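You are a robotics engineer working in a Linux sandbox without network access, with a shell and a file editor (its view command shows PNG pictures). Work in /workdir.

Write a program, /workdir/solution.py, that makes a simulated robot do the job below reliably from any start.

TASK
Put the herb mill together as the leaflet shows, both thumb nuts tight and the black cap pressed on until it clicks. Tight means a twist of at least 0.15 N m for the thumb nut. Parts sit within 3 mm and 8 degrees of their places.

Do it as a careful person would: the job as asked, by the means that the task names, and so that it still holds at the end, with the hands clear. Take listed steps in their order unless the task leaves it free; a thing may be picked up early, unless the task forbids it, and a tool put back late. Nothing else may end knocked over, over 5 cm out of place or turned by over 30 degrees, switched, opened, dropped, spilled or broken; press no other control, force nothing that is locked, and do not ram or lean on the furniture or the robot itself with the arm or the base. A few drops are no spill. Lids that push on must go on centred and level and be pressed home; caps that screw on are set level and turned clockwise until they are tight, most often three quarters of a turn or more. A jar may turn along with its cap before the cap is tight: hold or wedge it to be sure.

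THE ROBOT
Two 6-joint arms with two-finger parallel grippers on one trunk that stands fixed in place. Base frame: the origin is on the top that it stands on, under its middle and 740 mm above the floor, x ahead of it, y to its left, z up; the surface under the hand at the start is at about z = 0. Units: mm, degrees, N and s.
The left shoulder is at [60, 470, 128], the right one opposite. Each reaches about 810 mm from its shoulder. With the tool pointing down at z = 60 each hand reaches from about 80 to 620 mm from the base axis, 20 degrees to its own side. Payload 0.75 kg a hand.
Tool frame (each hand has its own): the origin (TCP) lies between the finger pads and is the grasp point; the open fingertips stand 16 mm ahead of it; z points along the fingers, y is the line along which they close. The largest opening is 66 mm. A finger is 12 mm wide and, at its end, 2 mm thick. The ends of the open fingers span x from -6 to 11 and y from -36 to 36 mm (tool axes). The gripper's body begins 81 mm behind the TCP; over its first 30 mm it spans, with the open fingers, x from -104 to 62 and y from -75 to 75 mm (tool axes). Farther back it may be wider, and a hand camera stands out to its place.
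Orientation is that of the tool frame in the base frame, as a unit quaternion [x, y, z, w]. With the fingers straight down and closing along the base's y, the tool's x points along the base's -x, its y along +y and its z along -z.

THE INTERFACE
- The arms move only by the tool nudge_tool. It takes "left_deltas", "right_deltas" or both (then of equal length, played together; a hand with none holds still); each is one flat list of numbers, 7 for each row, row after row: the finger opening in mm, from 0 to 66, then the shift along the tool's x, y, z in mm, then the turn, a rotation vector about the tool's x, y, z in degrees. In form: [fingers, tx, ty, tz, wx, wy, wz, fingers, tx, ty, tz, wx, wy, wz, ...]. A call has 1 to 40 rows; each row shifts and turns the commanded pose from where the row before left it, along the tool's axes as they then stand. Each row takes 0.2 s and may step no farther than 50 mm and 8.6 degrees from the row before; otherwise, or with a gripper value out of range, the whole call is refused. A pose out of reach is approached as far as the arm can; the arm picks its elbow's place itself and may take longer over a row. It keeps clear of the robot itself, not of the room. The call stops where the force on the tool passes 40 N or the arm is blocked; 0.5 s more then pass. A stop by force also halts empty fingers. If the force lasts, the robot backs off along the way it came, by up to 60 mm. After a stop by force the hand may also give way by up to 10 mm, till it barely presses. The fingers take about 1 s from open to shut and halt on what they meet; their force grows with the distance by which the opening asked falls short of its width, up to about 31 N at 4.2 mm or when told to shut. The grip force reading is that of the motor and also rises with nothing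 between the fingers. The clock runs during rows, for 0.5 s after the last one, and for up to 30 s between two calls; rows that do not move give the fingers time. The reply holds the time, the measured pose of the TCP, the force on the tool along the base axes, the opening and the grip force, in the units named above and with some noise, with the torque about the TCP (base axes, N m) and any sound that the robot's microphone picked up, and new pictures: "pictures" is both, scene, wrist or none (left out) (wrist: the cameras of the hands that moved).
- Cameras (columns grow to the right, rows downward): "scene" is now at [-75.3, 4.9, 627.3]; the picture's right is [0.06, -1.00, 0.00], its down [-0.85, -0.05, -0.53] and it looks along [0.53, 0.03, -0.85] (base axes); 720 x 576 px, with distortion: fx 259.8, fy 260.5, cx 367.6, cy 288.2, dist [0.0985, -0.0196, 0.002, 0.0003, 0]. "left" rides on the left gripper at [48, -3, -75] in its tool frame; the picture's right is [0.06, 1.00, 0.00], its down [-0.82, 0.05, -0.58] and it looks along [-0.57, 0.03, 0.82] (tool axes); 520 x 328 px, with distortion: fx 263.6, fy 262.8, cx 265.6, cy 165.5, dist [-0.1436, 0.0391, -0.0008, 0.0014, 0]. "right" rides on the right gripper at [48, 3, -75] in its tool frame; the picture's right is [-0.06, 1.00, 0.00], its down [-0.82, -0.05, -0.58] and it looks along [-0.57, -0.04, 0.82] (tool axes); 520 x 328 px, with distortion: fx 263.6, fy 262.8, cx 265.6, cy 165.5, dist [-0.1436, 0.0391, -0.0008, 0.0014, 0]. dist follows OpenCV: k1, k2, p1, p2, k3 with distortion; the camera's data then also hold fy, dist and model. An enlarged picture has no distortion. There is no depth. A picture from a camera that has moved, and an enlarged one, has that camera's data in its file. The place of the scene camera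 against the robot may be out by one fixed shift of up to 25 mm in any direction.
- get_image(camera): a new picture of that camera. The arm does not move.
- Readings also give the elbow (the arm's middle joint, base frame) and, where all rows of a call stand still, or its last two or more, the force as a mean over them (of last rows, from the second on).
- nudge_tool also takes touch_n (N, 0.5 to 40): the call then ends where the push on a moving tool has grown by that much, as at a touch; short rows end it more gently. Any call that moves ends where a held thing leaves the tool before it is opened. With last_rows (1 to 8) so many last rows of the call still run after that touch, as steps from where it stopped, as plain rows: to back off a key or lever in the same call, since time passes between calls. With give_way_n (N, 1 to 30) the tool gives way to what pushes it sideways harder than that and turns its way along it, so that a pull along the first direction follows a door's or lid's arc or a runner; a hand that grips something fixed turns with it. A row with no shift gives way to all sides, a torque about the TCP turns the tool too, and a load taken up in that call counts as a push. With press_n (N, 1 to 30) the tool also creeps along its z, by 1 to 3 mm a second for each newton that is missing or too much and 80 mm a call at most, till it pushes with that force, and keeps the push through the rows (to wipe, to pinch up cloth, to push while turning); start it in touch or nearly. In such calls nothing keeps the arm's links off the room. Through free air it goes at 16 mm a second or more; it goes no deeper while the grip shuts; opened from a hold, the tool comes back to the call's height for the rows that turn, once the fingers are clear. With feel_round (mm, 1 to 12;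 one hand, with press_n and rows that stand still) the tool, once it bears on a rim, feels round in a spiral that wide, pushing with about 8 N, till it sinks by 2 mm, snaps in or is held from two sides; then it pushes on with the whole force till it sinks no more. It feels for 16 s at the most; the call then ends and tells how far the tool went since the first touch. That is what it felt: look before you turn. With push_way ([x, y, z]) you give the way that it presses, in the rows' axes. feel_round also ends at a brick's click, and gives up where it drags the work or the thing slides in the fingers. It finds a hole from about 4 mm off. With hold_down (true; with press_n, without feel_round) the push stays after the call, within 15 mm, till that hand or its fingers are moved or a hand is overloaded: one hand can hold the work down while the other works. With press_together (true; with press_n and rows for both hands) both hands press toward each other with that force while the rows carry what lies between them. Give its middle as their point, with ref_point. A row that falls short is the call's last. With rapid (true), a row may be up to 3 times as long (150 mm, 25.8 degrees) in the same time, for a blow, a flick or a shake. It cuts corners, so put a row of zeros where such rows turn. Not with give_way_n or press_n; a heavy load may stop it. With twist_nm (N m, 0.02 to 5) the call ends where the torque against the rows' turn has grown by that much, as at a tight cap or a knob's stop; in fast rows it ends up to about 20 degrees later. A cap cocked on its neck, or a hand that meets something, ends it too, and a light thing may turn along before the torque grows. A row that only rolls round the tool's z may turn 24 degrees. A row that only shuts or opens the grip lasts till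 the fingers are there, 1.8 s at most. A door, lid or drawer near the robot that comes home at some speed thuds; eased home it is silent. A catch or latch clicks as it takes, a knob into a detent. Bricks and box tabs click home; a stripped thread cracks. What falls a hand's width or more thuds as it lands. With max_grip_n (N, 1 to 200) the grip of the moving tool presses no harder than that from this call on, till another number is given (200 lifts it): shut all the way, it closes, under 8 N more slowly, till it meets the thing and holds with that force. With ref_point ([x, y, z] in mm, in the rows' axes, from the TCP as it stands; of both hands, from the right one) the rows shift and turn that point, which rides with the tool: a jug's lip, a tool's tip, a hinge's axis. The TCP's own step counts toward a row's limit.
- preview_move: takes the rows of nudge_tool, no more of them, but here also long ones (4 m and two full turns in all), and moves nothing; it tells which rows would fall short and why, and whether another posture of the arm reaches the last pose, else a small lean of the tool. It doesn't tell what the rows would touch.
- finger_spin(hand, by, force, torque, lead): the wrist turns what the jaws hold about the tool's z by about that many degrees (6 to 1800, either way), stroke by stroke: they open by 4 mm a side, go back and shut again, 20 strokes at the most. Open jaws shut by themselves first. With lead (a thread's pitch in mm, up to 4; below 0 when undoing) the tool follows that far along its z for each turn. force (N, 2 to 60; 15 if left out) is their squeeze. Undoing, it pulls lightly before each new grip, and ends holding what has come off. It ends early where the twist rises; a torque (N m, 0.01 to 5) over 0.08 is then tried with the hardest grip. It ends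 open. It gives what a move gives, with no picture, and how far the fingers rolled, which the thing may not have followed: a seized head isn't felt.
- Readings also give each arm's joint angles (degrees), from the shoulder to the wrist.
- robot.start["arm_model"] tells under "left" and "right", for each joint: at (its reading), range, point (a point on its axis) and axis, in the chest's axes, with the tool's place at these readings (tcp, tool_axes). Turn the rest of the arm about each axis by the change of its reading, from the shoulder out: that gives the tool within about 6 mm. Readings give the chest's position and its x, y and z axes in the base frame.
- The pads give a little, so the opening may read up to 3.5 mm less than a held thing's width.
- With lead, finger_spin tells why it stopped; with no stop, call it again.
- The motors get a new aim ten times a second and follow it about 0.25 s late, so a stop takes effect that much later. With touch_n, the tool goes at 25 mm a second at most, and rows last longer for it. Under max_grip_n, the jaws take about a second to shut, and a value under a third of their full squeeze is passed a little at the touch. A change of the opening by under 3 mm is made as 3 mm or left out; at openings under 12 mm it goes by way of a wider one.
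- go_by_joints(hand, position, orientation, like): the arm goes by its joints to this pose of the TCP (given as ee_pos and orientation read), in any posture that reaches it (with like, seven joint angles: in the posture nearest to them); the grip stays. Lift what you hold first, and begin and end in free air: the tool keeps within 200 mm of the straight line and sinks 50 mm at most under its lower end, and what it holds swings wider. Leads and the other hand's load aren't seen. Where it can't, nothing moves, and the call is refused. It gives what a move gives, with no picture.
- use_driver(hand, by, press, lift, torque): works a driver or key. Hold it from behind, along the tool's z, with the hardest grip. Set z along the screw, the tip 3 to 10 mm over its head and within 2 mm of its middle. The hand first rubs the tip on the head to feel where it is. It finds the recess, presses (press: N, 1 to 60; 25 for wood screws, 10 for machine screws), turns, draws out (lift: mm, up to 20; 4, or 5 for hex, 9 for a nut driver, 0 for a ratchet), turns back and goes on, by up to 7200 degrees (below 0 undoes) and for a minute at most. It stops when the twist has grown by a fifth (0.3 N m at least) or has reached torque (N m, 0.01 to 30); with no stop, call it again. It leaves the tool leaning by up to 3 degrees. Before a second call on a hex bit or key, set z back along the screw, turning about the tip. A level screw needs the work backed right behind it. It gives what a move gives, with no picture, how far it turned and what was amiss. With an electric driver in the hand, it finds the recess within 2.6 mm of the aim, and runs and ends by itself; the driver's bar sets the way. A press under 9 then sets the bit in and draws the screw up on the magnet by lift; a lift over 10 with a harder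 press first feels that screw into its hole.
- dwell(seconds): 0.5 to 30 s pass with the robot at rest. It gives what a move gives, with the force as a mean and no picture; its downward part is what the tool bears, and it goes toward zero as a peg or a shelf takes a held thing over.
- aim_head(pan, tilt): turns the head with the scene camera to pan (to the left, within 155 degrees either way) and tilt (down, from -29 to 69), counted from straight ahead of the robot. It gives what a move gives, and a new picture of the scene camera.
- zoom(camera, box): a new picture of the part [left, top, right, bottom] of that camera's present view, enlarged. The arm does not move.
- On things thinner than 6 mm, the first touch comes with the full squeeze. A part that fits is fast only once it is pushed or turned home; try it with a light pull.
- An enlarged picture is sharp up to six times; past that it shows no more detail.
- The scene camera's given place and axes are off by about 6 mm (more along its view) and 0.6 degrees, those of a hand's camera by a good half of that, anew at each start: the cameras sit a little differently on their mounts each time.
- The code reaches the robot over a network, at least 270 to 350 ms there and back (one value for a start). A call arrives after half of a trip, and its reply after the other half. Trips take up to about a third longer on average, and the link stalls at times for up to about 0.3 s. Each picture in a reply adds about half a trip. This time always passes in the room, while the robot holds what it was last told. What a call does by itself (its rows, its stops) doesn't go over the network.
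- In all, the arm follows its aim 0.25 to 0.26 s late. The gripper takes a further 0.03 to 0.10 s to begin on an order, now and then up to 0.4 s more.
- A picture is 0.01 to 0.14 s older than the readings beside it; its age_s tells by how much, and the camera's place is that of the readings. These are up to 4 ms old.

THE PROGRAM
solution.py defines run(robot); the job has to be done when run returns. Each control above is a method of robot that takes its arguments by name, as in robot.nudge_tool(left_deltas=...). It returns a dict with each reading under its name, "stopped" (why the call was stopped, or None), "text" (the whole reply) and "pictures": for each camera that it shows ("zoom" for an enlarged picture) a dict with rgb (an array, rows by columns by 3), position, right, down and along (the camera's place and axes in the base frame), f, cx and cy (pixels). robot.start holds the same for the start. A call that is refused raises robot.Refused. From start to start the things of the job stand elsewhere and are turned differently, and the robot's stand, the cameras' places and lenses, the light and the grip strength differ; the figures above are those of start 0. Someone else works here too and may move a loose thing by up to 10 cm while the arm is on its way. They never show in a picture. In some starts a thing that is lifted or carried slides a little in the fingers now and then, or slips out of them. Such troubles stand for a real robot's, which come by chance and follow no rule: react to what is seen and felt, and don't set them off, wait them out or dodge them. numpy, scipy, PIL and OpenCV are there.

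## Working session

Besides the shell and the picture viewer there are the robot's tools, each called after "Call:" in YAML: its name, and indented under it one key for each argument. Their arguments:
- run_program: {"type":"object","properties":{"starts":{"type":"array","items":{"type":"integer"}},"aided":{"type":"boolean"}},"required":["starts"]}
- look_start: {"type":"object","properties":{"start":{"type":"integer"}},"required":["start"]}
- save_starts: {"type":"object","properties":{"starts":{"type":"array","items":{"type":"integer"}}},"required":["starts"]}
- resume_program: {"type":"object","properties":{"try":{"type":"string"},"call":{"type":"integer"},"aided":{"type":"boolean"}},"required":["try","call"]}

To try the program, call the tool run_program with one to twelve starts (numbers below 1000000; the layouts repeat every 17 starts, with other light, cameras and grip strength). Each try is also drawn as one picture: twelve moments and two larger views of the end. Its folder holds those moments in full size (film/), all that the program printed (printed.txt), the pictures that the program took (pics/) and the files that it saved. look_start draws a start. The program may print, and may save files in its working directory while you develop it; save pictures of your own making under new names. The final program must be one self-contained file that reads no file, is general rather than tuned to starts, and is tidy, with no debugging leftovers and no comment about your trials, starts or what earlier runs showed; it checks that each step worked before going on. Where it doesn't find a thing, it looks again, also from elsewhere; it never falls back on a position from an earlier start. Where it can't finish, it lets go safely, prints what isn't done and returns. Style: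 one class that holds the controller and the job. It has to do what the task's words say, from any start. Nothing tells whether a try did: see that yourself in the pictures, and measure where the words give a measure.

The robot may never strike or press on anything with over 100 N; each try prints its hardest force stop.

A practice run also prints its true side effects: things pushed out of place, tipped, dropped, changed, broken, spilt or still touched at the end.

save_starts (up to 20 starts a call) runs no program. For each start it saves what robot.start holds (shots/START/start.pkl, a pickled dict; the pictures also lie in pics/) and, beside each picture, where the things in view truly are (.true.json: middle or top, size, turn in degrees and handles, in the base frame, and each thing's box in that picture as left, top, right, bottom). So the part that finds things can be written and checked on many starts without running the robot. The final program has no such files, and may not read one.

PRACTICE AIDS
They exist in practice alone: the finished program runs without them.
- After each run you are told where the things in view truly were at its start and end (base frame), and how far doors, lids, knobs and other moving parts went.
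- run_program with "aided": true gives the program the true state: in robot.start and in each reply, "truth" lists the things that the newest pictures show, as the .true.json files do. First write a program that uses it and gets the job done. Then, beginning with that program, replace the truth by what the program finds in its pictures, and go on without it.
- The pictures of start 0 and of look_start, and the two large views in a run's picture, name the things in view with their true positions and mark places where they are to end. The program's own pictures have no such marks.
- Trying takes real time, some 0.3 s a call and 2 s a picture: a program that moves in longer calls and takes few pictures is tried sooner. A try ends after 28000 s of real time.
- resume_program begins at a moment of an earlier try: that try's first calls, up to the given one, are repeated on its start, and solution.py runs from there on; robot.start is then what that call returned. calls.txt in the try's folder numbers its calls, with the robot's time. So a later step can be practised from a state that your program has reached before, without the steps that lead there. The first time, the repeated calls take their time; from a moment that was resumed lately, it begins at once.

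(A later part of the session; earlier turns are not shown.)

```bash
cd /workdir/dev; cat src/50_controller.py
```

```text
PARKED = np.array([20.0, -20.0, 70.0, 0.0, 100.0, 0.0])
ATTEMPTS = 9            # at each part
SIDE_LIMIT = 590.0      # no part of an arm goes farther than this to the side of the base


class Trouble(Exception):
    """A step did not go as it should."""


class Stuck(Trouble):
    """There seems to be no way to go on."""


class MillAssembler:
    """Controls both arms and their cameras, and assembles the mill with them."""

    def __init__(self, robot):
        self.robot = robot
        self.state = robot.start
        self.base = HOME            # the robot's base
        self.head_error = HOME      # takes the head camera's read pose to its true one
        self.things = {}            # name: Record(kind, pose) of all that stands on the table or the mill
        self.fitted = []            # the names of the parts that are in their places
        self.vacant = []            # the places at which a part was expected, but did not show from close by
        self.glances = []           # the place looked at and the direction of each search with a hand's camera
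        self.tried = []             # the part, the hand and its direction of each attempt at the mill
        self.last_held = np.zeros(3)    # where a part was last known to be in a hand
        self.snapped = False        # whether the microphone has picked up a click
        self.arms = [self.new_arm(side) for side in SIDES]

    # ---------------------------------------------------------- readings

    def new_arm(self, side):
        read = self.read_pose(side)
        return Record(
            side=side, q=joints_for(side, read), aim=read, adrift=True, opening=66.0, held=None,
            mount=inverse(read) @ make_view(self.state["pictures"][side]).pose,
            errors=np.zeros(15), sightings=[], finger_fit=None, local=HOME,
            friction=np.array([[0, -0.2, -0.2, -0.7, -1.0, 0], np.zeros(6), [0.25, 0.45, 0.45, 0.15, 0.15, 0.25]]).T,
            doubt=np.tile(np.diag([0.1, 0.3, 0.12]) ** 2, (6, 1, 1)))

    def read_pose(self, side):
        return frame(self.state[side + "_ee_pos"], Rotation.from_quat(self.state[side + "_orientation"]).as_matrix())

    def call(self, control, **arguments):
        reply = getattr(self.robot, control)(**arguments)
        self.snapped |= bool(re.search(r"heard:.*(snap|click)", reply["text"]))
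        if "left_ee_pos" in reply:
            self.state = reply
            for arm in self.arms:
                arm.q = joints_for(arm.side, self.read_pose(arm.side))
                if arm.held:
                    self.last_held = self.load(arm)[:3, 3]
        return reply

    def width(self, arm):
        return self.state[arm.side + "_gripper_width"]

    def tool(self, arm, q=None, errors=None):
        """Where the tool truly is at the given or the present joint readings."""
        errors = arm.errors if errors is None else errors
        reading = chain(arm.side, (arm.q if q is None else q) + errors[3:9]).pose
        return arm.local @ frame(errors[:3]) @ self.base @ reading

    def joints(self, arm, pose):
        """The joint readings at which the tool truly has the pose."""
        return joints_for(arm.side, inverse(arm.local @ frame(arm.errors[:3]) @ self.base) @ pose) - arm.errors[3:9]

    def camera_mount(self, arm, errors=None):
        return shifted(arm.mount, (arm.errors if errors is None else errors)[9:])

    def other(self, arm):
        return self.arms[arm is self.arms[0]]

    # ------------------------------------------------------------ moving

    def lag_terms(self, arm, q, ways):
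        """What each joint's lag behind its aim depends on: its load, a constant, and its way of turning."""
        load = gravity(arm.side, q)
        return np.c_[load, np.ones(6), ways * [1, 0.3 + 0.14 * abs(load[1]), 1, 1, 1, 1]]

    def lag(self, arm, q, ways):
        return np.sum(self.lag_terms(arm, q, ways) * arm.friction, 1)

    def learn_lag(self, arm, before, ways, runs):
        """Update each joint's sag and friction from where it came to rest."""
        terms = self.lag_terms(arm, arm.q, ways)
        surprise = joints_for(arm.side, arm.aim) - arm.q - self.lag(arm, arm.q, ways)
        for j in np.flatnonzero(ways):
            moved = runs[j] > 0.6 or (arm.q[j] - before[j]) * ways[j] > 0.08
            if moved or surprise[j] * ways[j] > 0:
                doubt = arm.doubt[j] + np.diag([0, 0.05 + min(runs[j], 20) * 0.01, 0.02]) ** 2
                gain = doubt @ terms[j] / (terms[j] @ doubt @ terms[j] + 0.1 ** 2)
                arm.friction[j] += gain * (surprise[j] + (0 if moved else 0.05 * ways[j]))
                arm.doubt[j] = doubt - np.outer(gain, terms[j] @ doubt)

    def play(self, arm, aims, still=1, **options):
        """Send the arm through the aims (joint angles). Returns why it stopped, if it did."""
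        rows = []
        for aim in aims:
            pose = chain(arm.side, aim).pose
            step, arm.aim = inverse(arm.aim) @ pose, pose
            shift, swing = step[:3, 3], rotvec(step)
            count = int(max(norm(shift) / 45, norm(swing) / 8.2)) + 1
            rows += [[arm.opening, *(shift @ turn(swing * k / count) / count), *(swing / count)] for k in range(count)]
        rows += [[arm.opening, 0, 0, 0, 0, 0, 0]] * still
        for first in range(0, len(rows), 40):
            stopped = self.nudge(arm, np.ravel(rows[first:first + 40]), **options)
            if stopped:
                return stopped
        return None

    def nudge(self, arm, rows, **options):
        """Play rows of the robot's own kind. Returns why it stopped, if it did."""
        reply = self.call("nudge_tool", **{arm.side + "_deltas": rows.tolist()}, **options)
        stopped = reply["stopped"] or ("out of reach" if "out of reach" in reply["text"] else None)
        if stopped:
            arm.aim, arm.adrift = self.read_pose(arm.side), True
            arm.doubt[:, 1, 1] += 1.0
            if "left the tool" in stopped and arm.held:
                name, arm.held = arm.held.name, None
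                raise Trouble(f"the {name} slipped out of the fingers")
        return stopped

    def follow(self, arm, path, push=None, free=True, still=1):
        """Follow a path of joint readings, aiming ahead of each joint by its sag and friction.

        push is a force to be exerted at the end; free means that nothing is touched.
        """
        before, last, ways, runs, aims = arm.q, arm.q, np.zeros(6), np.zeros(6), []
        for q in path:
            moving = np.abs(q - last) > 0.04
            new_ways = np.where(moving, np.sign(q - last), ways)
            runs = runs * (new_ways == ways) + np.abs(q - last) * moving
            ways, last = new_ways, np.where(moving, q, last)
            aims.append(q + self.lag(arm, q, ways))
        if len(path) > 1:
            first = path[min(2, len(path) - 1)] - before
            aims.insert(0, before + self.lag(arm, before, 0.7 * np.sign(first) * (np.abs(first) > 0.1)))
        if push is not None:
            aims[-1] = aims[-1] + self.give(arm, push)
        stopped = self.play(arm, aims, still)
        if stopped:
            raise (Stuck if "force" in stopped else Trouble)(f"the {arm.side} arm was stopped: {stopped}")
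        if free and push is None:
            self.learn_lag(arm, before, ways, runs)

    def give(self, arm, force):
        """How far each joint's aim must lie ahead for the fingertips to exert the force."""
        torque = jacobian(arm.side, arm.q, UP * 12)[:3].T @ np.degrees(force) / 1000
        return np.degrees(torque / STIFFNESS)

    def line(self, arm, start, end, step=8.0):
        """The joint readings along a straight line between two poses of the tool."""
        change = difference(end, start)
        count = int(max(norm(change[:3]) / step, norm(change[3:]) / 5)) + 1
        return [self.joints(arm, shifted(start, change * k / count)) for k in range(1, count + 1)]

    def slide(self, arm, pose, step=8.0, **options):
        self.follow(arm, self.line(arm, self.tool(arm), pose, step), **options)

    def settle(self, arm, pose, point=(0, 0, 0), within=0.3, height=1.5):
        """Bring a point of the tool to where the pose has it; the last bit is done with three joints."""
        for _ in range(7):
            miss = carry(pose, point) - carry(self.tool(arm), point)
            swing = norm(difference(pose, self.tool(arm))[3:])
            if norm(miss[:2]) < within and abs(miss[2]) < height and swing < 1.5:
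                break
            if norm(miss[:2]) > 2.5 or abs(miss[2]) > 5 or swing > 1.5:
                self.follow(arm, [self.joints(arm, pose)])
            else:
                self.follow(arm, [arm.q + self.fine_step(arm, miss, point, abs(miss[2]) > 0.6 * height)])

    def fine_step(self, arm, shift, point, with_shoulder=True):
        """A small shift of a point of the tool, made by the wrist and, for the height, the shoulder."""
        used = [1, 3, 4] if with_shoulder else [3, 4]
        slopes = (self.base[:3, :3] @ jacobian(arm.side, arm.q + arm.errors[3:9], point)[:3])[:len(used), used]
        step = np.zeros(6)
        step[used] = np.linalg.solve(slopes.T @ slopes + 0.05 * np.eye(len(used)), slopes.T @ shift[:len(used)])
        return step

    def set_fingers(self, arm, opening, **options):
        arm.opening = float(opening)
        self.play(arm, [], still=2, **options)

    def take_up_aim(self, arm):
        """Give the arm an absolute aim, so that the steps that follow start from a known one."""
        aim = arm.q + self.lag(arm, arm.q, np.zeros(6))
        pose = chain(arm.side, aim).pose
        try:
            self.call("go_by_joints", hand=arm.side, position=pose[:3, 3].tolist(),
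                      orientation=Rotation.from_matrix(pose[:3, :3]).as_quat().tolist(),
                      like=np.insert(aim, 2, 0).tolist())
            arm.aim, arm.adrift = pose, False
        except self.robot.Refused:
            arm.adrift = True

    # ---------------------------------------------------- keeping clear

    def surroundings(self, without=()):
        """Points on all that the hands must keep clear of."""
        clouds = [carry(thing.pose, CLOUDS[thing.kind]) for name, thing in self.things.items() if name not in without]
        cloud = np.concatenate(clouds + [carry(self.base, TRUNK)]).astype(np.float32)
        return Record(cloud=cloud, tree=cKDTree(cloud))

    def clearance(self, arm, q, room, opening=None):
        """The least distance from the arm at these readings to its surroundings and the table.

        With an opening given, the hand counts as empty and open so wide; else it counts as it is.
        """
        if not within_limits(q):
            return -99.0
        pose, links = self.tool(arm, q), chain(arm.side, q + arm.errors[3:9])
        hull = hand_hull(round(max(self.width(arm), arm.opening) if opening is None else opening))
        corners = carry(pose, hull.corners)
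        forearm = links.points[2] + np.linspace(0, 1, 6)[:, None] * (links.points[4] - links.points[2])
        gaps = [hull_gap(hull, pose, room.cloud), norm(forearm[:, :2]).min() - 85, corners[:, 2].min(),
                SIDE_LIMIT - np.abs(carry(inverse(self.base), corners)[:, 1]).max(),
                SIDE_LIMIT - 65 - np.abs(forearm[:, 1]).max()]
        if arm.held and opening is None:
            gaps.append(self.load_gap(arm.held.kind, pose @ arm.held.pose, room))
        return min(gaps)

    @staticmethod
    def load_gap(kind, pose, room, table=True):
        points = carry(pose, CLOUDS[kind][::max(1, len(CLOUDS[kind]) // 250)])
        return min(room.tree.query(points, distance_upper_bound=30)[0].min(), points[:, 2].min() if table else 30, 30)

    def swing(self, arm, start, end, step):
        """Evenly spaced readings between two postures, about the step (mm) apart at the tool."""
        reach = norm(jacobian(arm.side, (start + end) / 2)[:3] @ (end - start))
        count = int(max(reach / step, norm((end - start)[[0, 3, 4, 5]]) / (0.25 * step))) + 1
        return [start + (end - start) * k / count for k in range(1, count + 1)]

    def route(self, arm, goal, margin):
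        """The shortest clear way to a posture, over raised or drawn-in postures at its two ends."""
        room = self.surroundings()
        ends = [Record(q=q, at=self.tool(arm, q)[:3, 3], gap=self.clearance(arm, q, room)) for q in (arm.q, goal)]
        checked = {}

        def clear(a, b, wanted):
            key = (a.tobytes(), b.tobytes(), wanted)
            if key not in checked:
                checked[key] = all(self.clearance(arm, q, room) > min(
                    wanted, *[end.gap - 1.5 + 0.12 * norm(self.tool(arm, q)[:3, 3] - end.at) for end in ends])
                    for q in self.swing(arm, a, b, 14)[::-1])
            return checked[key]

        def stops(q):
            lifted = [self.joints(arm, raised(self.tool(arm, q), h)) for h in (30, 60, 100, 140, 190)]
            drawn = [p + share * (np.r_[p[0], PARKED[1:5], p[5]] - p)
                     for p in (q, lifted[1]) for share in (0.25, 0.5, 1)]
            return [q] + [p for p in lifted + drawn + [PARKED] if within_limits(p)]

        ways = sorted(([arm.q, a, b, goal] for a, b in product(stops(arm.q), stops(goal))),
                      key=lambda way: norm(np.diff(way, axis=0) * [1, 1, 1, 0.4, 0.4, 0.3]).sum())
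        for wanted, (start, a, b, end) in product((margin, margin / 2, 2), ways):
            if clear(start, a, wanted) and clear(b, end, wanted) and clear(a, b, wanted):
                return [(p, q) for p, q in ((start, a), (a, b), (b, end)) if p is not q]
        raise Trouble(f"no clear way for the {arm.side} arm")

    def travel(self, arm, goal):
        """Go to a pose of the tool, or a posture, round whatever is in the way."""
        arm.local = HOME
        goal = self.joints(arm, goal) if goal.ndim == 2 else goal
        if np.abs(goal - arm.q).max() < 0.5:
            return
        if arm.adrift and self.clearance(arm, arm.q, self.surroundings()) > 15:
            self.take_up_aim(arm)
        path = []
        for start, end in self.route(arm, goal, 14 if arm.held else 28):
            path += self.swing(arm, start, end, 20 if arm.held else 28)
            path.append(path[-1])
        self.follow(arm, path, still=0)

    def park(self, arm):
        if np.abs(arm.q - PARKED).max() > 4:
            self.travel(arm, PARKED.copy())

    # ----------------------------------------------------------- looking

    def look(self, arm, points=None, margin=8.0):
        """A picture from a hand's camera (the head's if arm is None), enlarged round the points."""
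        if points is None:
            return self.shoot(arm)
        lens = self.lenses[arm.side if arm else "scene"]
        points = carry(inverse(self.tool(arm) @ self.camera_mount(arm) if arm else self.head_error @ lens.pose), points)
        pixels = np.clip(project(lens, points), 0, lens.size)
        pad = margin * lens.f[0] / max(points[:, 2].mean(), 40)
        return self.shoot(arm, pixels.min(0) - pad, pixels.max(0) + pad)

    def shoot(self, arm, low=None, high=None):
        camera = arm.side if arm else "scene"
        if low is None:
            picture = self.call("get_image", camera=camera)["pictures"][camera]
        else:
            whole = self.lenses[camera].size
            size = whole * np.clip(np.max((high - low) / whole), 1 / 6, 1)
            corner = np.clip((low + high - size) / 2, 0, whole - size)
            picture = self.call("zoom", camera=camera, box=np.r_[corner, corner + size].tolist())["pictures"]["zoom"]
        view = make_view(picture)
        if arm:
            view.pose = self.tool(arm) @ self.camera_mount(arm)
            view.screens = [(finger_solid(self.width(arm)), self.tool(arm))]
        else:
            view.pose = self.head_error @ view.pose
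        return view

    def panorama(self, arm, points, columns, rows):
        """Overlapping enlargements that together show the points."""
        lens = self.lenses[arm.side if arm else "scene"]
        camera = self.tool(arm) @ self.camera_mount(arm) if arm else self.head_error @ lens.pose
        pixels = np.clip(project(lens, carry(inverse(camera), points)), 0, lens.size)
        low, step = pixels.min(0), np.ptp(pixels, axis=0) / [columns, rows]
        return [self.shoot(arm, low + step * (np.array(index) - 0.04), low + step * (np.array(index) + 1.04))
                for index in np.ndindex(columns, rows)]

    def in_the_way(self, view, place, without=()):
        """The solids that may hide something at the place from this view."""
        eye, found = view.pose[:3, 3], list(view.screens)
        for name, thing in self.things.items():
            cloud = CLOUDS[thing.kind]
            middle = carry(thing.pose, cloud.mean(0))
            share = np.clip((middle - eye) @ (place - eye) / norm(place - eye) ** 2, 0, 1)
            if name not in without and norm(eye + share * (place - eye) - middle) < norm(np.ptp(cloud, axis=0)) / 2 + 60:
                found.append((SHAPES[thing.kind], thing.pose))
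        return found

    def vantages(self, arm, point, distance, leans=(0, 20, 40), margin=15.0):
        """Clear postures from which the hand's camera sees the point at this distance, above the fingers."""
        room = self.surroundings()
        ahead = arm.mount[:3, 3] * [1, 0, 1] + distance * np.array([-0.33, 0, 0.94])
        outward = heading(point - carry(self.base, SHOULDER * [1, SIDES[arm.side], 1]))
        for aside, lean in product((0, 30, -30, 60, -60, 100, -100, 140, -140), leans):
            axes = pointing(outward + aside, lean)
            q = self.joints(arm, frame(point - axes @ ahead, axes))
            if self.clearance(arm, q, room) > margin:
                yield q

    # ------------------------------------------------------- calibration

    def find_mill(self):
        """Find the mill with the head's camera, and make it the origin."""
        self.call("aim_head", pan=0, tilt=60)
        for arm in self.arms:
            self.take_up_aim(arm)
            self.follow(arm, self.swing(arm, arm.q, PARKED, 28))
        view = self.look(None)
        self.lenses = {name: make_view(picture) for name, picture in self.robot.start["pictures"].items()}
        self.lenses["scene"] = view
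        shifts, trials = grid(60, 3), []
        for x, y, yaw in product((200, 320, 440), (-120, 0, 120), (-12, 0, 12)):
            scores = sweep(view, view.pose, SHAPES["mill"], upright([x, y, 0], yaw), shifts, 1, count=150)
            trials.append((scores.max(), upright([x, y, 0] + shifts[scores.argmax()], yaw)))
        for _, pose in sorted(trials, key=lambda trial: -trial[0])[:4]:
            close = self.look(None, carry(pose, CLOUDS["mill"]), 25)
            found = resect(close, inverse(pose) @ close.pose, SHAPES["mill"], 25)
            if found.quality > 0.45:
                self.head_error = found.pose @ inverse(close.pose)
                mill = inverse(self.head_error)
                self.base = inverse(upright(mill[:3, 3] * [1, 1, 0], heading(mill[:3, 0])))
                self.things["mill"] = Record(kind="mill", pose=HOME)
                return
        raise Trouble("the mill was not found")

    def calibrate(self, arm):
        """Learn the errors of the arm's readings from views of its fingers and of the mill."""
        postures = list(self.vantages(arm, UP * 65, 235, (0, 15, 30, 45), 25))
        postures = [q for q in postures if self.tool(arm, q)[2, 3] > 165 and abs(q[5]) < 100]
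        done = [min(postures, key=lambda q: norm(q[3:] - [0, 70, 0]))]
        self.travel(arm, done[0])
        self.measure_mount(arm)
        while len(arm.sightings) < 6 and len(done) < 11:
            first = len(arm.sightings) < 2
            self.sight_mill(arm, self.look(arm, CLOUDS["mill"], 45 if first else 15), 55 if first else 15)
            if len(arm.sightings) < 6:
                done.append(max(postures, key=lambda q: min(norm(q - p) for p in done)))
                self.travel(arm, done[-1])
        if len(arm.sightings) < 4:
            raise Trouble(f"the {arm.side} hand's camera does not see the mill well enough")

    def measure_mount(self, arm):
        """Find how the camera sits on the hand from the fingers at two openings."""
        shots = []
        for opening in (20, 66):
            self.set_fingers(arm, opening)
            shape = finger_solid(self.width(arm))
            shots.append((self.look(arm, carry(self.tool(arm), finger_solid(66).points), 10), shape))
        trials = [np.r_[shift + [0, 0, depth], 0, 0, 0] for shift in grid(6, 1.5) for depth in (-8, -4, 0, 4, 8)]
        shifts = -np.array(trials)[:, :3]
        scores = sum(sweep(view, arm.mount, shape, HOME, shifts, 4) for view, shape in shots)
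        start = trials[scores.argmax()]
        result = fit(lambda x: [(view, shifted(arm.mount, start + x), shape, HOME, ()) for view, shape in shots],
                     [4, 4, 4, 0.4, 0.4, 1], (10, 8, 6, 5, 4, 3, 2, 1.5))
        arm.errors[9:] = start + result.x
        arm.finger_fit = (start + result.x, result.covariance + np.diag([0.4, 0.2, 0.4, 0.1, 0.1, 0.1]) ** 2)
        return result

    def sight_mill(self, arm, view, reach):
        """Locate the camera from the mill in the view, and refit the arm's errors to all such sightings."""
        others = view.screens + [(SHAPES[t.kind], t.pose) for name, t in self.things.items()
                                 if name != "mill" and norm(t.pose[:2, 3]) < 70]
        found = resect(view, view.pose, SHAPES["mill"], reach, others)
        if found.quality > 0.45:
            noise = found.covariance + np.diag([0.4, 0.4, 0.4, 0.1, 0.1, 0.1]) ** 2
            arm.sightings.append((arm.q, found.pose, np.linalg.cholesky(np.linalg.inv(noise)).T))
            self.refit(arm)
        return found

    def refit(self, arm):
        arm.local = HOME
        mount, noise = arm.finger_fit
        trust = np.linalg.cholesky(np.linalg.inv(noise)).T

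        def misses(errors):
            seen = [weight @ difference(pose, self.tool(arm, q, errors) @ self.camera_mount(arm, errors))
                    for q, pose, weight in arm.sightings]
            seen = [miss / (1 + (norm(miss) / 8) ** 2) ** 0.25 for miss in seen]
            return np.concatenate([*seen, errors[:9] / [15, 15, 2, 1.5, 1, 1, 2, 2, 2], trust @ (errors[9:] - mount)])

        arm.errors = least_squares(misses, arm.errors, max_nfev=20).x
```

```bash
cd /workdir/dev; cat src/60_finding.py src/80_job.py src/90_run.py
```

```text
    # ------------------------------------------------------ finding parts

    def survey(self, fallen=False):
        """Find the leaflet and the loose parts, if need be the fallen ones too, with the head's camera."""
        for arm in self.arms:
            self.park(arm)
        if "leaflet" not in self.things:
            self.find_leaflet()
        corners = [(x, y * side, z) for x, y in ((-50, 340), (170, 520), (640, 520)) for side in (1, -1) for z in (0, 70)]
        tiles = self.panorama(None, carry(self.base, corners), 3, 2)
        fine = mosaic(tiles, 1000)
        for name in self.loose():
            if not self.recognise(fine, name, 4):
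                del self.things[name]
        self.search(mosaic(tiles, 450), fine, self.base[:2, 3] + [-40, -520], self.base[:2, 3] + [620, 520], fallen)

    def find_leaflet(self):
        close = self.look(None, block(100, 380, -330, 380, 0, 270).reshape(-1, 3), 0)
        stances = [upright([0, 0, 0], yaw) for yaw in range(-24, 25, 4)]
        found = max((refine(close, "leaflet", pose, [], (15, 15, 1, 0.2, 0.2, 5), (14, 10, 7, 5, 3, 2)) for pose in
                     candidates(mosaic([close], 200), "leaflet", np.array([170, -180]), np.array([400, 220]), stances, 6)),
                    key=lambda trial: trial.quality)
        if found.quality < 0.6:
            raise Trouble("the leaflet's stand was not found, so the hands cannot keep clear of it")
        self.things["leaflet"] = found

    def loose(self):
        return [name for name in self.things if name in KIND and name not in self.fitted]

    def missing(self):
        held = [arm.held.name for arm in self.arms if arm.held]
        return [name for name in KIND if name not in self.things and name not in held]

    def recognise(self, view, name, reach):
        """Whether a thing shows at about its known place; the place is updated."""
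        thing = self.things[name]
        others = self.in_the_way(view, thing.pose[:3, 3], [name])
        found = refine(view, thing.kind, polish(view, thing.kind, thing.pose, reach, 3, others).pose, others,
                       reaches=(3, 2, 2, 1.5))
        if found.share > 0.4 and found.quality > LIKENESS[thing.kind] - 0.05:
            thing.pose = raised(found.pose, (thing.pose - found.pose)[2, 3])
        return found.share < 0.4 or found.quality > LIKENESS[thing.kind] - 0.05

    def search(self, coarse, fine, low, high, fallen, level=0.0):
        """Look for all that is missing at a level between two corners, in two scales of one picture."""
        cover(coarse, carry(self.base, TRUNK[TRUNK[:, 2] < 170]), 12)
        for shape, pose in fine.screens:
            cover(coarse, carry(pose, surface(shape, 2)), 2)
        for thing in self.things.values():
            cover(coarse, carry(thing.pose, CLOUDS[thing.kind]), SPACING[thing.kind])
        by_hand = bool(fine.screens)
        spread = (6, 6, 2.5 if by_hand else 0.6, *[3 if by_hand and fallen else 0.3] * 2, 6)
        for name in self.missing():
            kind, found, room = KIND[name], [], self.surroundings()
            for stance in stances(kind) if fallen and name in ORDER else [HOME]:
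                rough = []
                poses = [upright(UP * level, yaw) @ stance for yaw in range(0, period(kind, stance) or 1, 12)]
                for pose in candidates(coarse, kind, low, high, poses, 16):
                    pose = pose if level else self.grounded(pose, fine.pose[:3, 3])
                    rough.append(polish(fine, kind, pose, 6, 8, self.in_the_way(fine, pose[:3, 3])))
                for start in sorted(rough, key=lambda trial: -trial.score)[:5]:
                    others = self.in_the_way(fine, start.pose[:3, 3])
                    trial = refine(fine, kind, start.pose, others, spread,
                                   (7, 5, 3, 2, 2, 1.5) if by_hand else (3, 2, 2, 1.5))
                    seen, trial.pose = trial.pose, raised(trial.pose, (start.pose - trial.pose)[2, 3])
                    cloud = carry(trial.pose, CLOUDS[kind])
                    inside = (room.tree.query(cloud)[0] < 3) & (cloud[:, 2] > cloud[:, 2].min() + 3.5)
                    if inside.mean() < 0.12:
                        trial.evidence = evidence(fine, kind, seen, others)
                        if stance is HOME or trial.evidence > EVIDENCE[kind]:
                            found.append(trial)
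            if self.decide(name, found):
                cover(coarse, carry(self.things[name].pose, CLOUDS[kind]), SPACING[kind])

    def decide(self, name, trials):
        """Take a part to be where a fit is good, in the pose with most evidence there. Returns whether there is one."""
        def good(trial, slack):
            doubts = sum(norm(trial.pose[:3, 3] - place) < 8 for place in self.vacant)
            return trial.share > 0.45 and trial.quality > LIKENESS[trial.kind] + 0.08 * doubts - slack

        middle = CLOUDS[KIND[name]].mean(0)
        rivals = [trial for trial, sure in product(trials, trials) if good(sure, 0) and good(trial, 0.08)
                  and norm(carry(trial.pose, middle) - carry(sure.pose, middle)) < 6]
        if rivals:
            self.things[name] = max(rivals, key=lambda trial: trial.evidence)
        return bool(rivals)

    @staticmethod
    def grounded(pose, eye):
        """The pose, moved toward the eye up onto the mill's foot if it stands there."""
        higher = frame((eye - pose[:3, 3]) * FLOOR / eye[2]) @ pose
        return higher if -78 < higher[0, 3] < 56 and abs(higher[1, 3]) < 56 else pose

    def search_mill(self, name):
        """Look for a part in its place on the mill and over it; it may be askew there, or upside down."""
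        kind, view = KIND[name], self.orient(None)
        others, middle, found = [(self.assembly(), HOME)], frame(UP * CLOUDS[kind][:, 2].max() / 2), []
        shifts = np.concatenate([grid(3, 1.5) + UP * rise for rise in np.arange(0, SEATS[kind][1][0] + 3, 1.5)])
        places = np.unique([seat.pose[:3, 3] for seat in self.seats(name)], axis=0)
        for tilt in (0, 9, 18, 180):
            rough = []
            for place, way, yaw in product(places, range(0, 360 if tilt % 180 else 1, 30), range(0, PERIOD.get(kind, 1), 8)):
                axes = turn(turn(UP * way) @ LEFT * tilt) @ turn(UP * yaw)
                pose = frame(place) @ middle @ frame(axes=axes) @ inverse(middle)
                scores = sweep(view, view.pose, SHAPES[kind], pose, shifts, 2, others, 150)
                rough += [(scores[k], frame(shifts[k]) @ pose) for k in np.argsort(-scores)[:3]]
            found += [refine(view, kind, pose, others, (1.5, 1.5, 2, 5, 5, 5))
                      for _, pose in sorted(rough, key=lambda trial: -trial[0])[:6]]
        for trial in found:
            trial.evidence = evidence(view, kind, trial.pose, others)
        self.decide(name, found)

    def search_slot(self, name):
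        """Look how deep the box is in its slot, if it is there."""
        view, others = self.orient(None, carry(slot(-10), CLOUDS["box"])), [(self.assembly(), HOME)]
        rough, shifts = [], grid(3, 1)
        for depth, yaw in product(range(-8, 89, 6), (-4, 0, 4)):
            pose = slot(depth) @ upright([0, 0, 0], yaw)
            scores = sweep(view, view.pose, SHAPES["box"], pose, shifts, 2, others, 150)
            rough.append((scores.max(), frame(shifts[scores.argmax()]) @ pose))
        found = max((refine(view, "box", pose, others, (2, 1.5, 1, 1, 2, 2)) for _, pose in
                     sorted(rough, key=lambda trial: -trial[0])[:6]), key=lambda trial: trial.quality)
        self.things.pop(name, None)
        if found.quality > 0.68:
            self.things[name] = found

    def search_by_hand(self, point, reach, fallen):
        """Look for all that is missing round a point, at its level, with a hand's camera. Returns whether it could."""
        def blind(q):
            eye = (self.tool(arm, q) @ arm.mount)[:3, 3]
            spots = point + grid(reach, reach / 4) + UP * 8
            unseen = hidden(self.assembly(), eye, spots) | hidden(SHAPES["leaflet"], *(
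                carry(inverse(self.things["leaflet"].pose), p) for p in (eye, spots)))
            steep = unit(eye - point)[2] > 0.92     # from straight above, a part looks much the same either way up
            stale = sum(norm(point - place) < 25 and unit(eye - point) @ way > 0.87 for place, way in self.glances)
            return unseen.mean() + 0.03 * strain(q) + 0.1 * steep + 0.25 * stale

        for arm in self.arms[::1 if point[1] >= 0 else -1]:
            postures = [q for q in self.vantages(arm, point, 150 + 1.5 * max(reach, 60), (-30, -15, 0, 15, 30), 25)
                        if self.tool(arm, q)[2, 3] > point[2] + 125]
            if postures:
                self.park(self.other(arm))
                self.set_fingers(arm, 66)
                self.travel(arm, min(postures, key=blind))
                view = self.look(arm, point + grid(reach, reach), 15)
                self.glances.append((point, unit(view.pose[:3, 3] - point)))
                self.search(mosaic([view], 190), view, point[:2] - reach, point[:2] + reach, fallen, point[2])
                return True
        return False

    def examine(self, name):
        """Look from close by at a part on the table, if need be from two sides, to tell for sure how it lies."""
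        thing = self.things.pop(name)
        cloud = carry(thing.pose, CLOUDS[thing.kind])
        middle = cloud.mean(0) * [1, 1, 0]
        for _ in range(2):
            if cloud[:, 2].min() > 12 or not self.search_by_hand(middle, 15 + norm(cloud[:, :2] - middle[:2]).max(), True):
                self.things[name] = thing
            if name in self.things:
                return
        self.vacant.append(thing.pose[:3, 3])

    def find_all(self, fallen=False):
        """Look for the missing parts with the hands' cameras: round the mill first, then all over the table."""
        near = [((100, 50, 0), 100), ((100, -50, 0), 100), ((0, 110, 0), 100), ((0, -110, 0), 100)]
        near += [((0, y, PLATE), 52) for y in (40, -40) if fallen]
        far = [(np.r_[self.base[:2, 3] + (x, y), 0], 100)
               for x in (380, 220, 530, 60) for y in (100, -100, 280, -280, 440, -440)]
        for spots in (near, far):
            for spot, reach in sorted(spots, key=lambda entry: norm(entry[0] - self.last_held)):
                sought = [name for name in self.missing() if name in ORDER]
                if sought:
                    self.search_by_hand(np.array(spot, float), reach, fallen)
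                for name in sought:
                    if fallen and name in self.things:
                        self.examine(name)

    # ------------------------------------------------------ the thumb nuts

    def roll(self, arm, rows, **options):
        """Play rows of finger opening, shift along the fingers and roll about them. Returns why it stopped."""
        for opening, shift, angle in rows:
            arm.opening, arm.aim = opening, arm.aim @ upright(UP * shift, angle)
        return self.nudge(arm, np.ravel([(opening, 0, 0, shift, 0, 0, angle) for opening, shift, angle in rows]),
                          **options)

    def start_thread(self, arm, seat):
        """Set the held nut on the middle of its stud and give it a first turn."""
        top = raised(seat, SEATS["nut"][1][0]) @ upright([0, 0, 0], STROKE / 2)
        for _ in range(4):
            self.line_up(arm, raised(top, 2))
            self.descend(arm, top[2, 3] - 0.5, 3)
            if norm((self.load(arm) - top)[:2, 3]) < 2:
                self.roll(arm, [(0, 0, STROKE / 4)] * 4)
                self.things[arm.held.name], arm.held = Record(kind="nut", pose=top), None
                return
        raise Trouble(f"the {arm.held.name} could not be set on its stud")

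    def straddle(self, arm, name, seat, grasp, stroke=STROKE):
        """Hold the open fingers round the nut, ready for a stroke. Returns its height above the seat."""
        self.set_fingers(arm, grasp.width + 6)
        view, thing = self.orient(arm), self.things[name]
        start = raised(seat, thing.pose[2, 3] - seat[2, 3])
        found = refine(view, "nut", start, view.screens + [(self.assembly(), HOME)], (1, 1, 1.5, 2, 2, 0))
        thing.pose = found.pose
        height = found.pose[2, 3] - seat[2, 3]
        if found.quality < 0.55 or slant(found.pose) > 6 or norm((found.pose - seat)[:2, 3]) > 1.3 or height < -2.5:
            raise Trouble(f"the {name} does not sit right on its stud")
        self.settle(arm, raised(seat, height + 0.5) @ upright([0, 0, 0], stroke / 2) @ grasp.pose, UP * 12, 1.5, 1.2)
        self.follow(arm, [arm.q], free=False)
        return height

    def run_down(self, arm, name, seat, grasp):
        """Turn the nut down in short strokes, with a light grip that slips once it is seated."""
        back, forth = ([(opening, 0, 0)] + [(opening, 0, way * STROKE / 2)] * 2 + [(opening, 0, 0)]
                       for opening, way in ((grasp.width + 6, -1), (grasp.width - 2.4, 1)))
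        pressing = [(0, 0, 0), (0, 4, 0), (0, 0, STROKE / 2), (0, 0, STROKE / 2), (0, -4, 0)]
        heights = []
        while len(heights) < 4 or heights[-4] - heights[-1] > 0.5:
            heights.append(self.straddle(arm, name, seat, grasp))
            if heights[-1] < 0.5:
                return
            stroke = pressing if heights[-1] > 5.6 else forth
            self.roll(arm, stroke + (back + stroke) * 3)
            if 1.3 < heights[-1] <= 5.6:
                self.roll(arm, (back + stroke) * 5)
        if heights[-1] > 1.5:
            raise Trouble(f"the {name} does not run down its stud")

    def tighten(self, arm, name, seat, grasp):
        """Turn the nut slowly with the full grip until it has twice withstood the twist."""
        withstood = 0
        for _ in range(24):
            self.straddle(arm, name, seat, grasp, 24)
            stopped = self.roll(arm, [(0, 0, 0)] * 2 + [(0, 0, 3)] * 8, twist_nm=TWIST)
            withstood = withstood + 1 if "torque" in (stopped or "") else 0
            if stopped:
                self.set_fingers(arm, grasp.width + 6)
                self.take_up_aim(arm)
            if withstood == 2:
                return
        raise Trouble(f"the {name} does not get tight")

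    def screw_on(self, name):
        """Set a nut on a free stud, unless it has caught the thread of one already, and turn it tight."""
        choices, seats = [grasp for grasp in grasps("nut") if slant(grasp.pose) > 179], self.seats(name)
        pose = self.things[name].pose
        caught = [seat for seat in seats if norm((pose - seat.pose)[:3, 3]) < 5 and slant(pose) < 6]
        if caught:
            plan = self.holds(name, caught, choices)[0]
            arm, seat, grasp = plan.arm, plan.seat.pose, plan.grasp
            self.things[name].pose = frame(pose[:3, 3], seat[:3, :3])
            self.approach(name, plan)
        else:
            arm, seat = self.carry_over(name, choices)
            grasp = arm.held.grasp
            self.start_thread(arm, seat)
        self.run_down(arm, name, seat, grasp)
        self.tighten(arm, name, seat, grasp)
        self.let_go(arm, grasp.width + 6)
        self.confirm(arm, name, seat)

    # ------------------------------------------------------ the whole job

    def put_back(self, arm):
        """Put the held part on a free spot of the table, or else where it was taken from."""
        held = arm.held
        self.lift(arm)
        grasp = Record(pose=inverse(held.pose), opening=held.grasp.opening, cost=0)
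        stops = [seat_at(upright(spot, yaw) @ stance @ twin, cost=rank / 10 + slant(stance) / 10)
                 for stance in resting(held.kind, held.origin) for rank, spot in enumerate(self.free_spots(held.name)[:60])
                 for yaw in range(0, 360 if period(held.kind, stance) else 1, 30) for twin in twins(held.kind)]
        poses = [hold.seat.pose for hold in self.holds(held.name, stops, [grasp]) if hold.arm is arm]
        self.put_down(arm, poses[0] if poses else held.origin)

    def withdraw(self, arm):
        """Draw the empty hand back from what it is near, and raise it over all that may lie on the table."""
        room = self.surroundings()
        if self.clearance(arm, arm.q, room) < 15:
            self.let_go(arm, min(self.width(arm) + 6, 66) if arm.opening < self.width(arm) - 1.5 else arm.opening)
        start, path = self.tool(arm), []
        least = min(self.clearance(arm, arm.q, room), 8) - 1
        for rise in range(10, round(150 - start[2, 3]), 10):
            path.append(self.joints(arm, raised(start, rise)))
            if self.clearance(arm, path[-1], room) < least:
                path.pop()
                break
        if path:
            self.follow(arm, path, free=False)

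    def clear_hands(self):
        """Put down whatever is held, and park both arms."""
        for arm in self.arms:
            if arm.held and self.width(arm) < arm.held.grasp.width / 2:
                arm.held = None
            for _ in range(3):
                if arm.held:
                    with suppress(Trouble):
                        self.put_back(arm)
            if arm.held:
                self.let_go(arm, arm.held.grasp.opening)
            if np.abs(arm.q - PARKED).max() > 4:
                self.withdraw(arm)
                self.park(arm)

    def take_stock(self, name):
        """Find all loose parts anew, and see whether the one in work has come to sit in its place."""
        self.clear_hands()
        if name == "box" and (name not in self.things or in_slot(self.things[name].pose, -10)):
            self.search_slot(name)
        elif name in self.things and self.things[name].pose[2, 3] > 45:
            del self.things[name]       # the look at the mill tells better how it sits there
        known = dict(self.things)
        self.survey(fallen=True)
        for part in self.loose():
            if part in ORDER and self.things[part] is not known.get(part) or part == name != "box":
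                self.examine(part)
        if name not in self.things and name != "box":
            for arm in self.arms:
                self.park(arm)
            self.search_mill(name)
        self.find_all(fallen=True)
        if name in self.things and KIND[name] not in ("nut", "box") and (name != "cap" or self.snapped):
            pose = self.things[name].pose
            seat = min((seat.pose for seat in self.seats(name)), key=lambda seat: norm(difference(pose, seat)))
            if norm((pose - seat)[:3, 3]) < 5:
                with suppress(Trouble):
                    self.confirm(None, name, seat)

    def persist(self, task, step):
        """Carry out a step, starting it afresh where something goes wrong."""
        hopeless = 0
        for attempt in range(ATTEMPTS):
            try:
                return step(attempt > 0)
            except (Trouble, self.robot.Refused, ValueError, LookupError) as trouble:
                print(f"Attempt {attempt + 1} to {task} failed: {trouble}.")
                hopeless += isinstance(trouble, Stuck)
                if hopeless == 3:
                    break
        raise Trouble(f"it was not possible to {task}")

    def prepare(self, again):
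        """Find the mill and the parts, and get to know the arms."""
        if "mill" not in self.things:
            self.find_mill()
        elif again:
            self.clear_hands()
        self.survey()
        for arm in self.arms:
            if len(arm.sightings) < 4:
                self.calibrate(arm)
                self.park(arm)
        self.find_all()

    def fit_part(self, name, again):
        if again or name not in self.things:
            self.take_stock(name)
        if name not in self.things:
            raise Stuck(f"the {name} is nowhere to be seen")
        if name not in self.fitted:
            {"nut": self.screw_on, "cap": self.press_on, "box": self.slide_in}.get(KIND[name], self.set_on)(name)

    def assemble(self):
        self.persist("find the mill and its parts", self.prepare)
        for name in ORDER:
            self.persist(f"fit the {name}", partial(self.fit_part, name))
        self.persist("point the crank as in the leaflet", self.point_crank)

    def work(self):
        try:
            self.assemble()
            print("The herb mill is put together.")
        except Trouble as trouble:
            undone = [name for name in ORDER if name not in self.fitted]
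            print(f"Giving up: {trouble}. Parts not fitted: {', '.join(undone) or 'none'}.")
        with suppress(Trouble, self.robot.Refused):
            self.clear_hands()


def run(robot):
    MillAssembler(robot).work()
```

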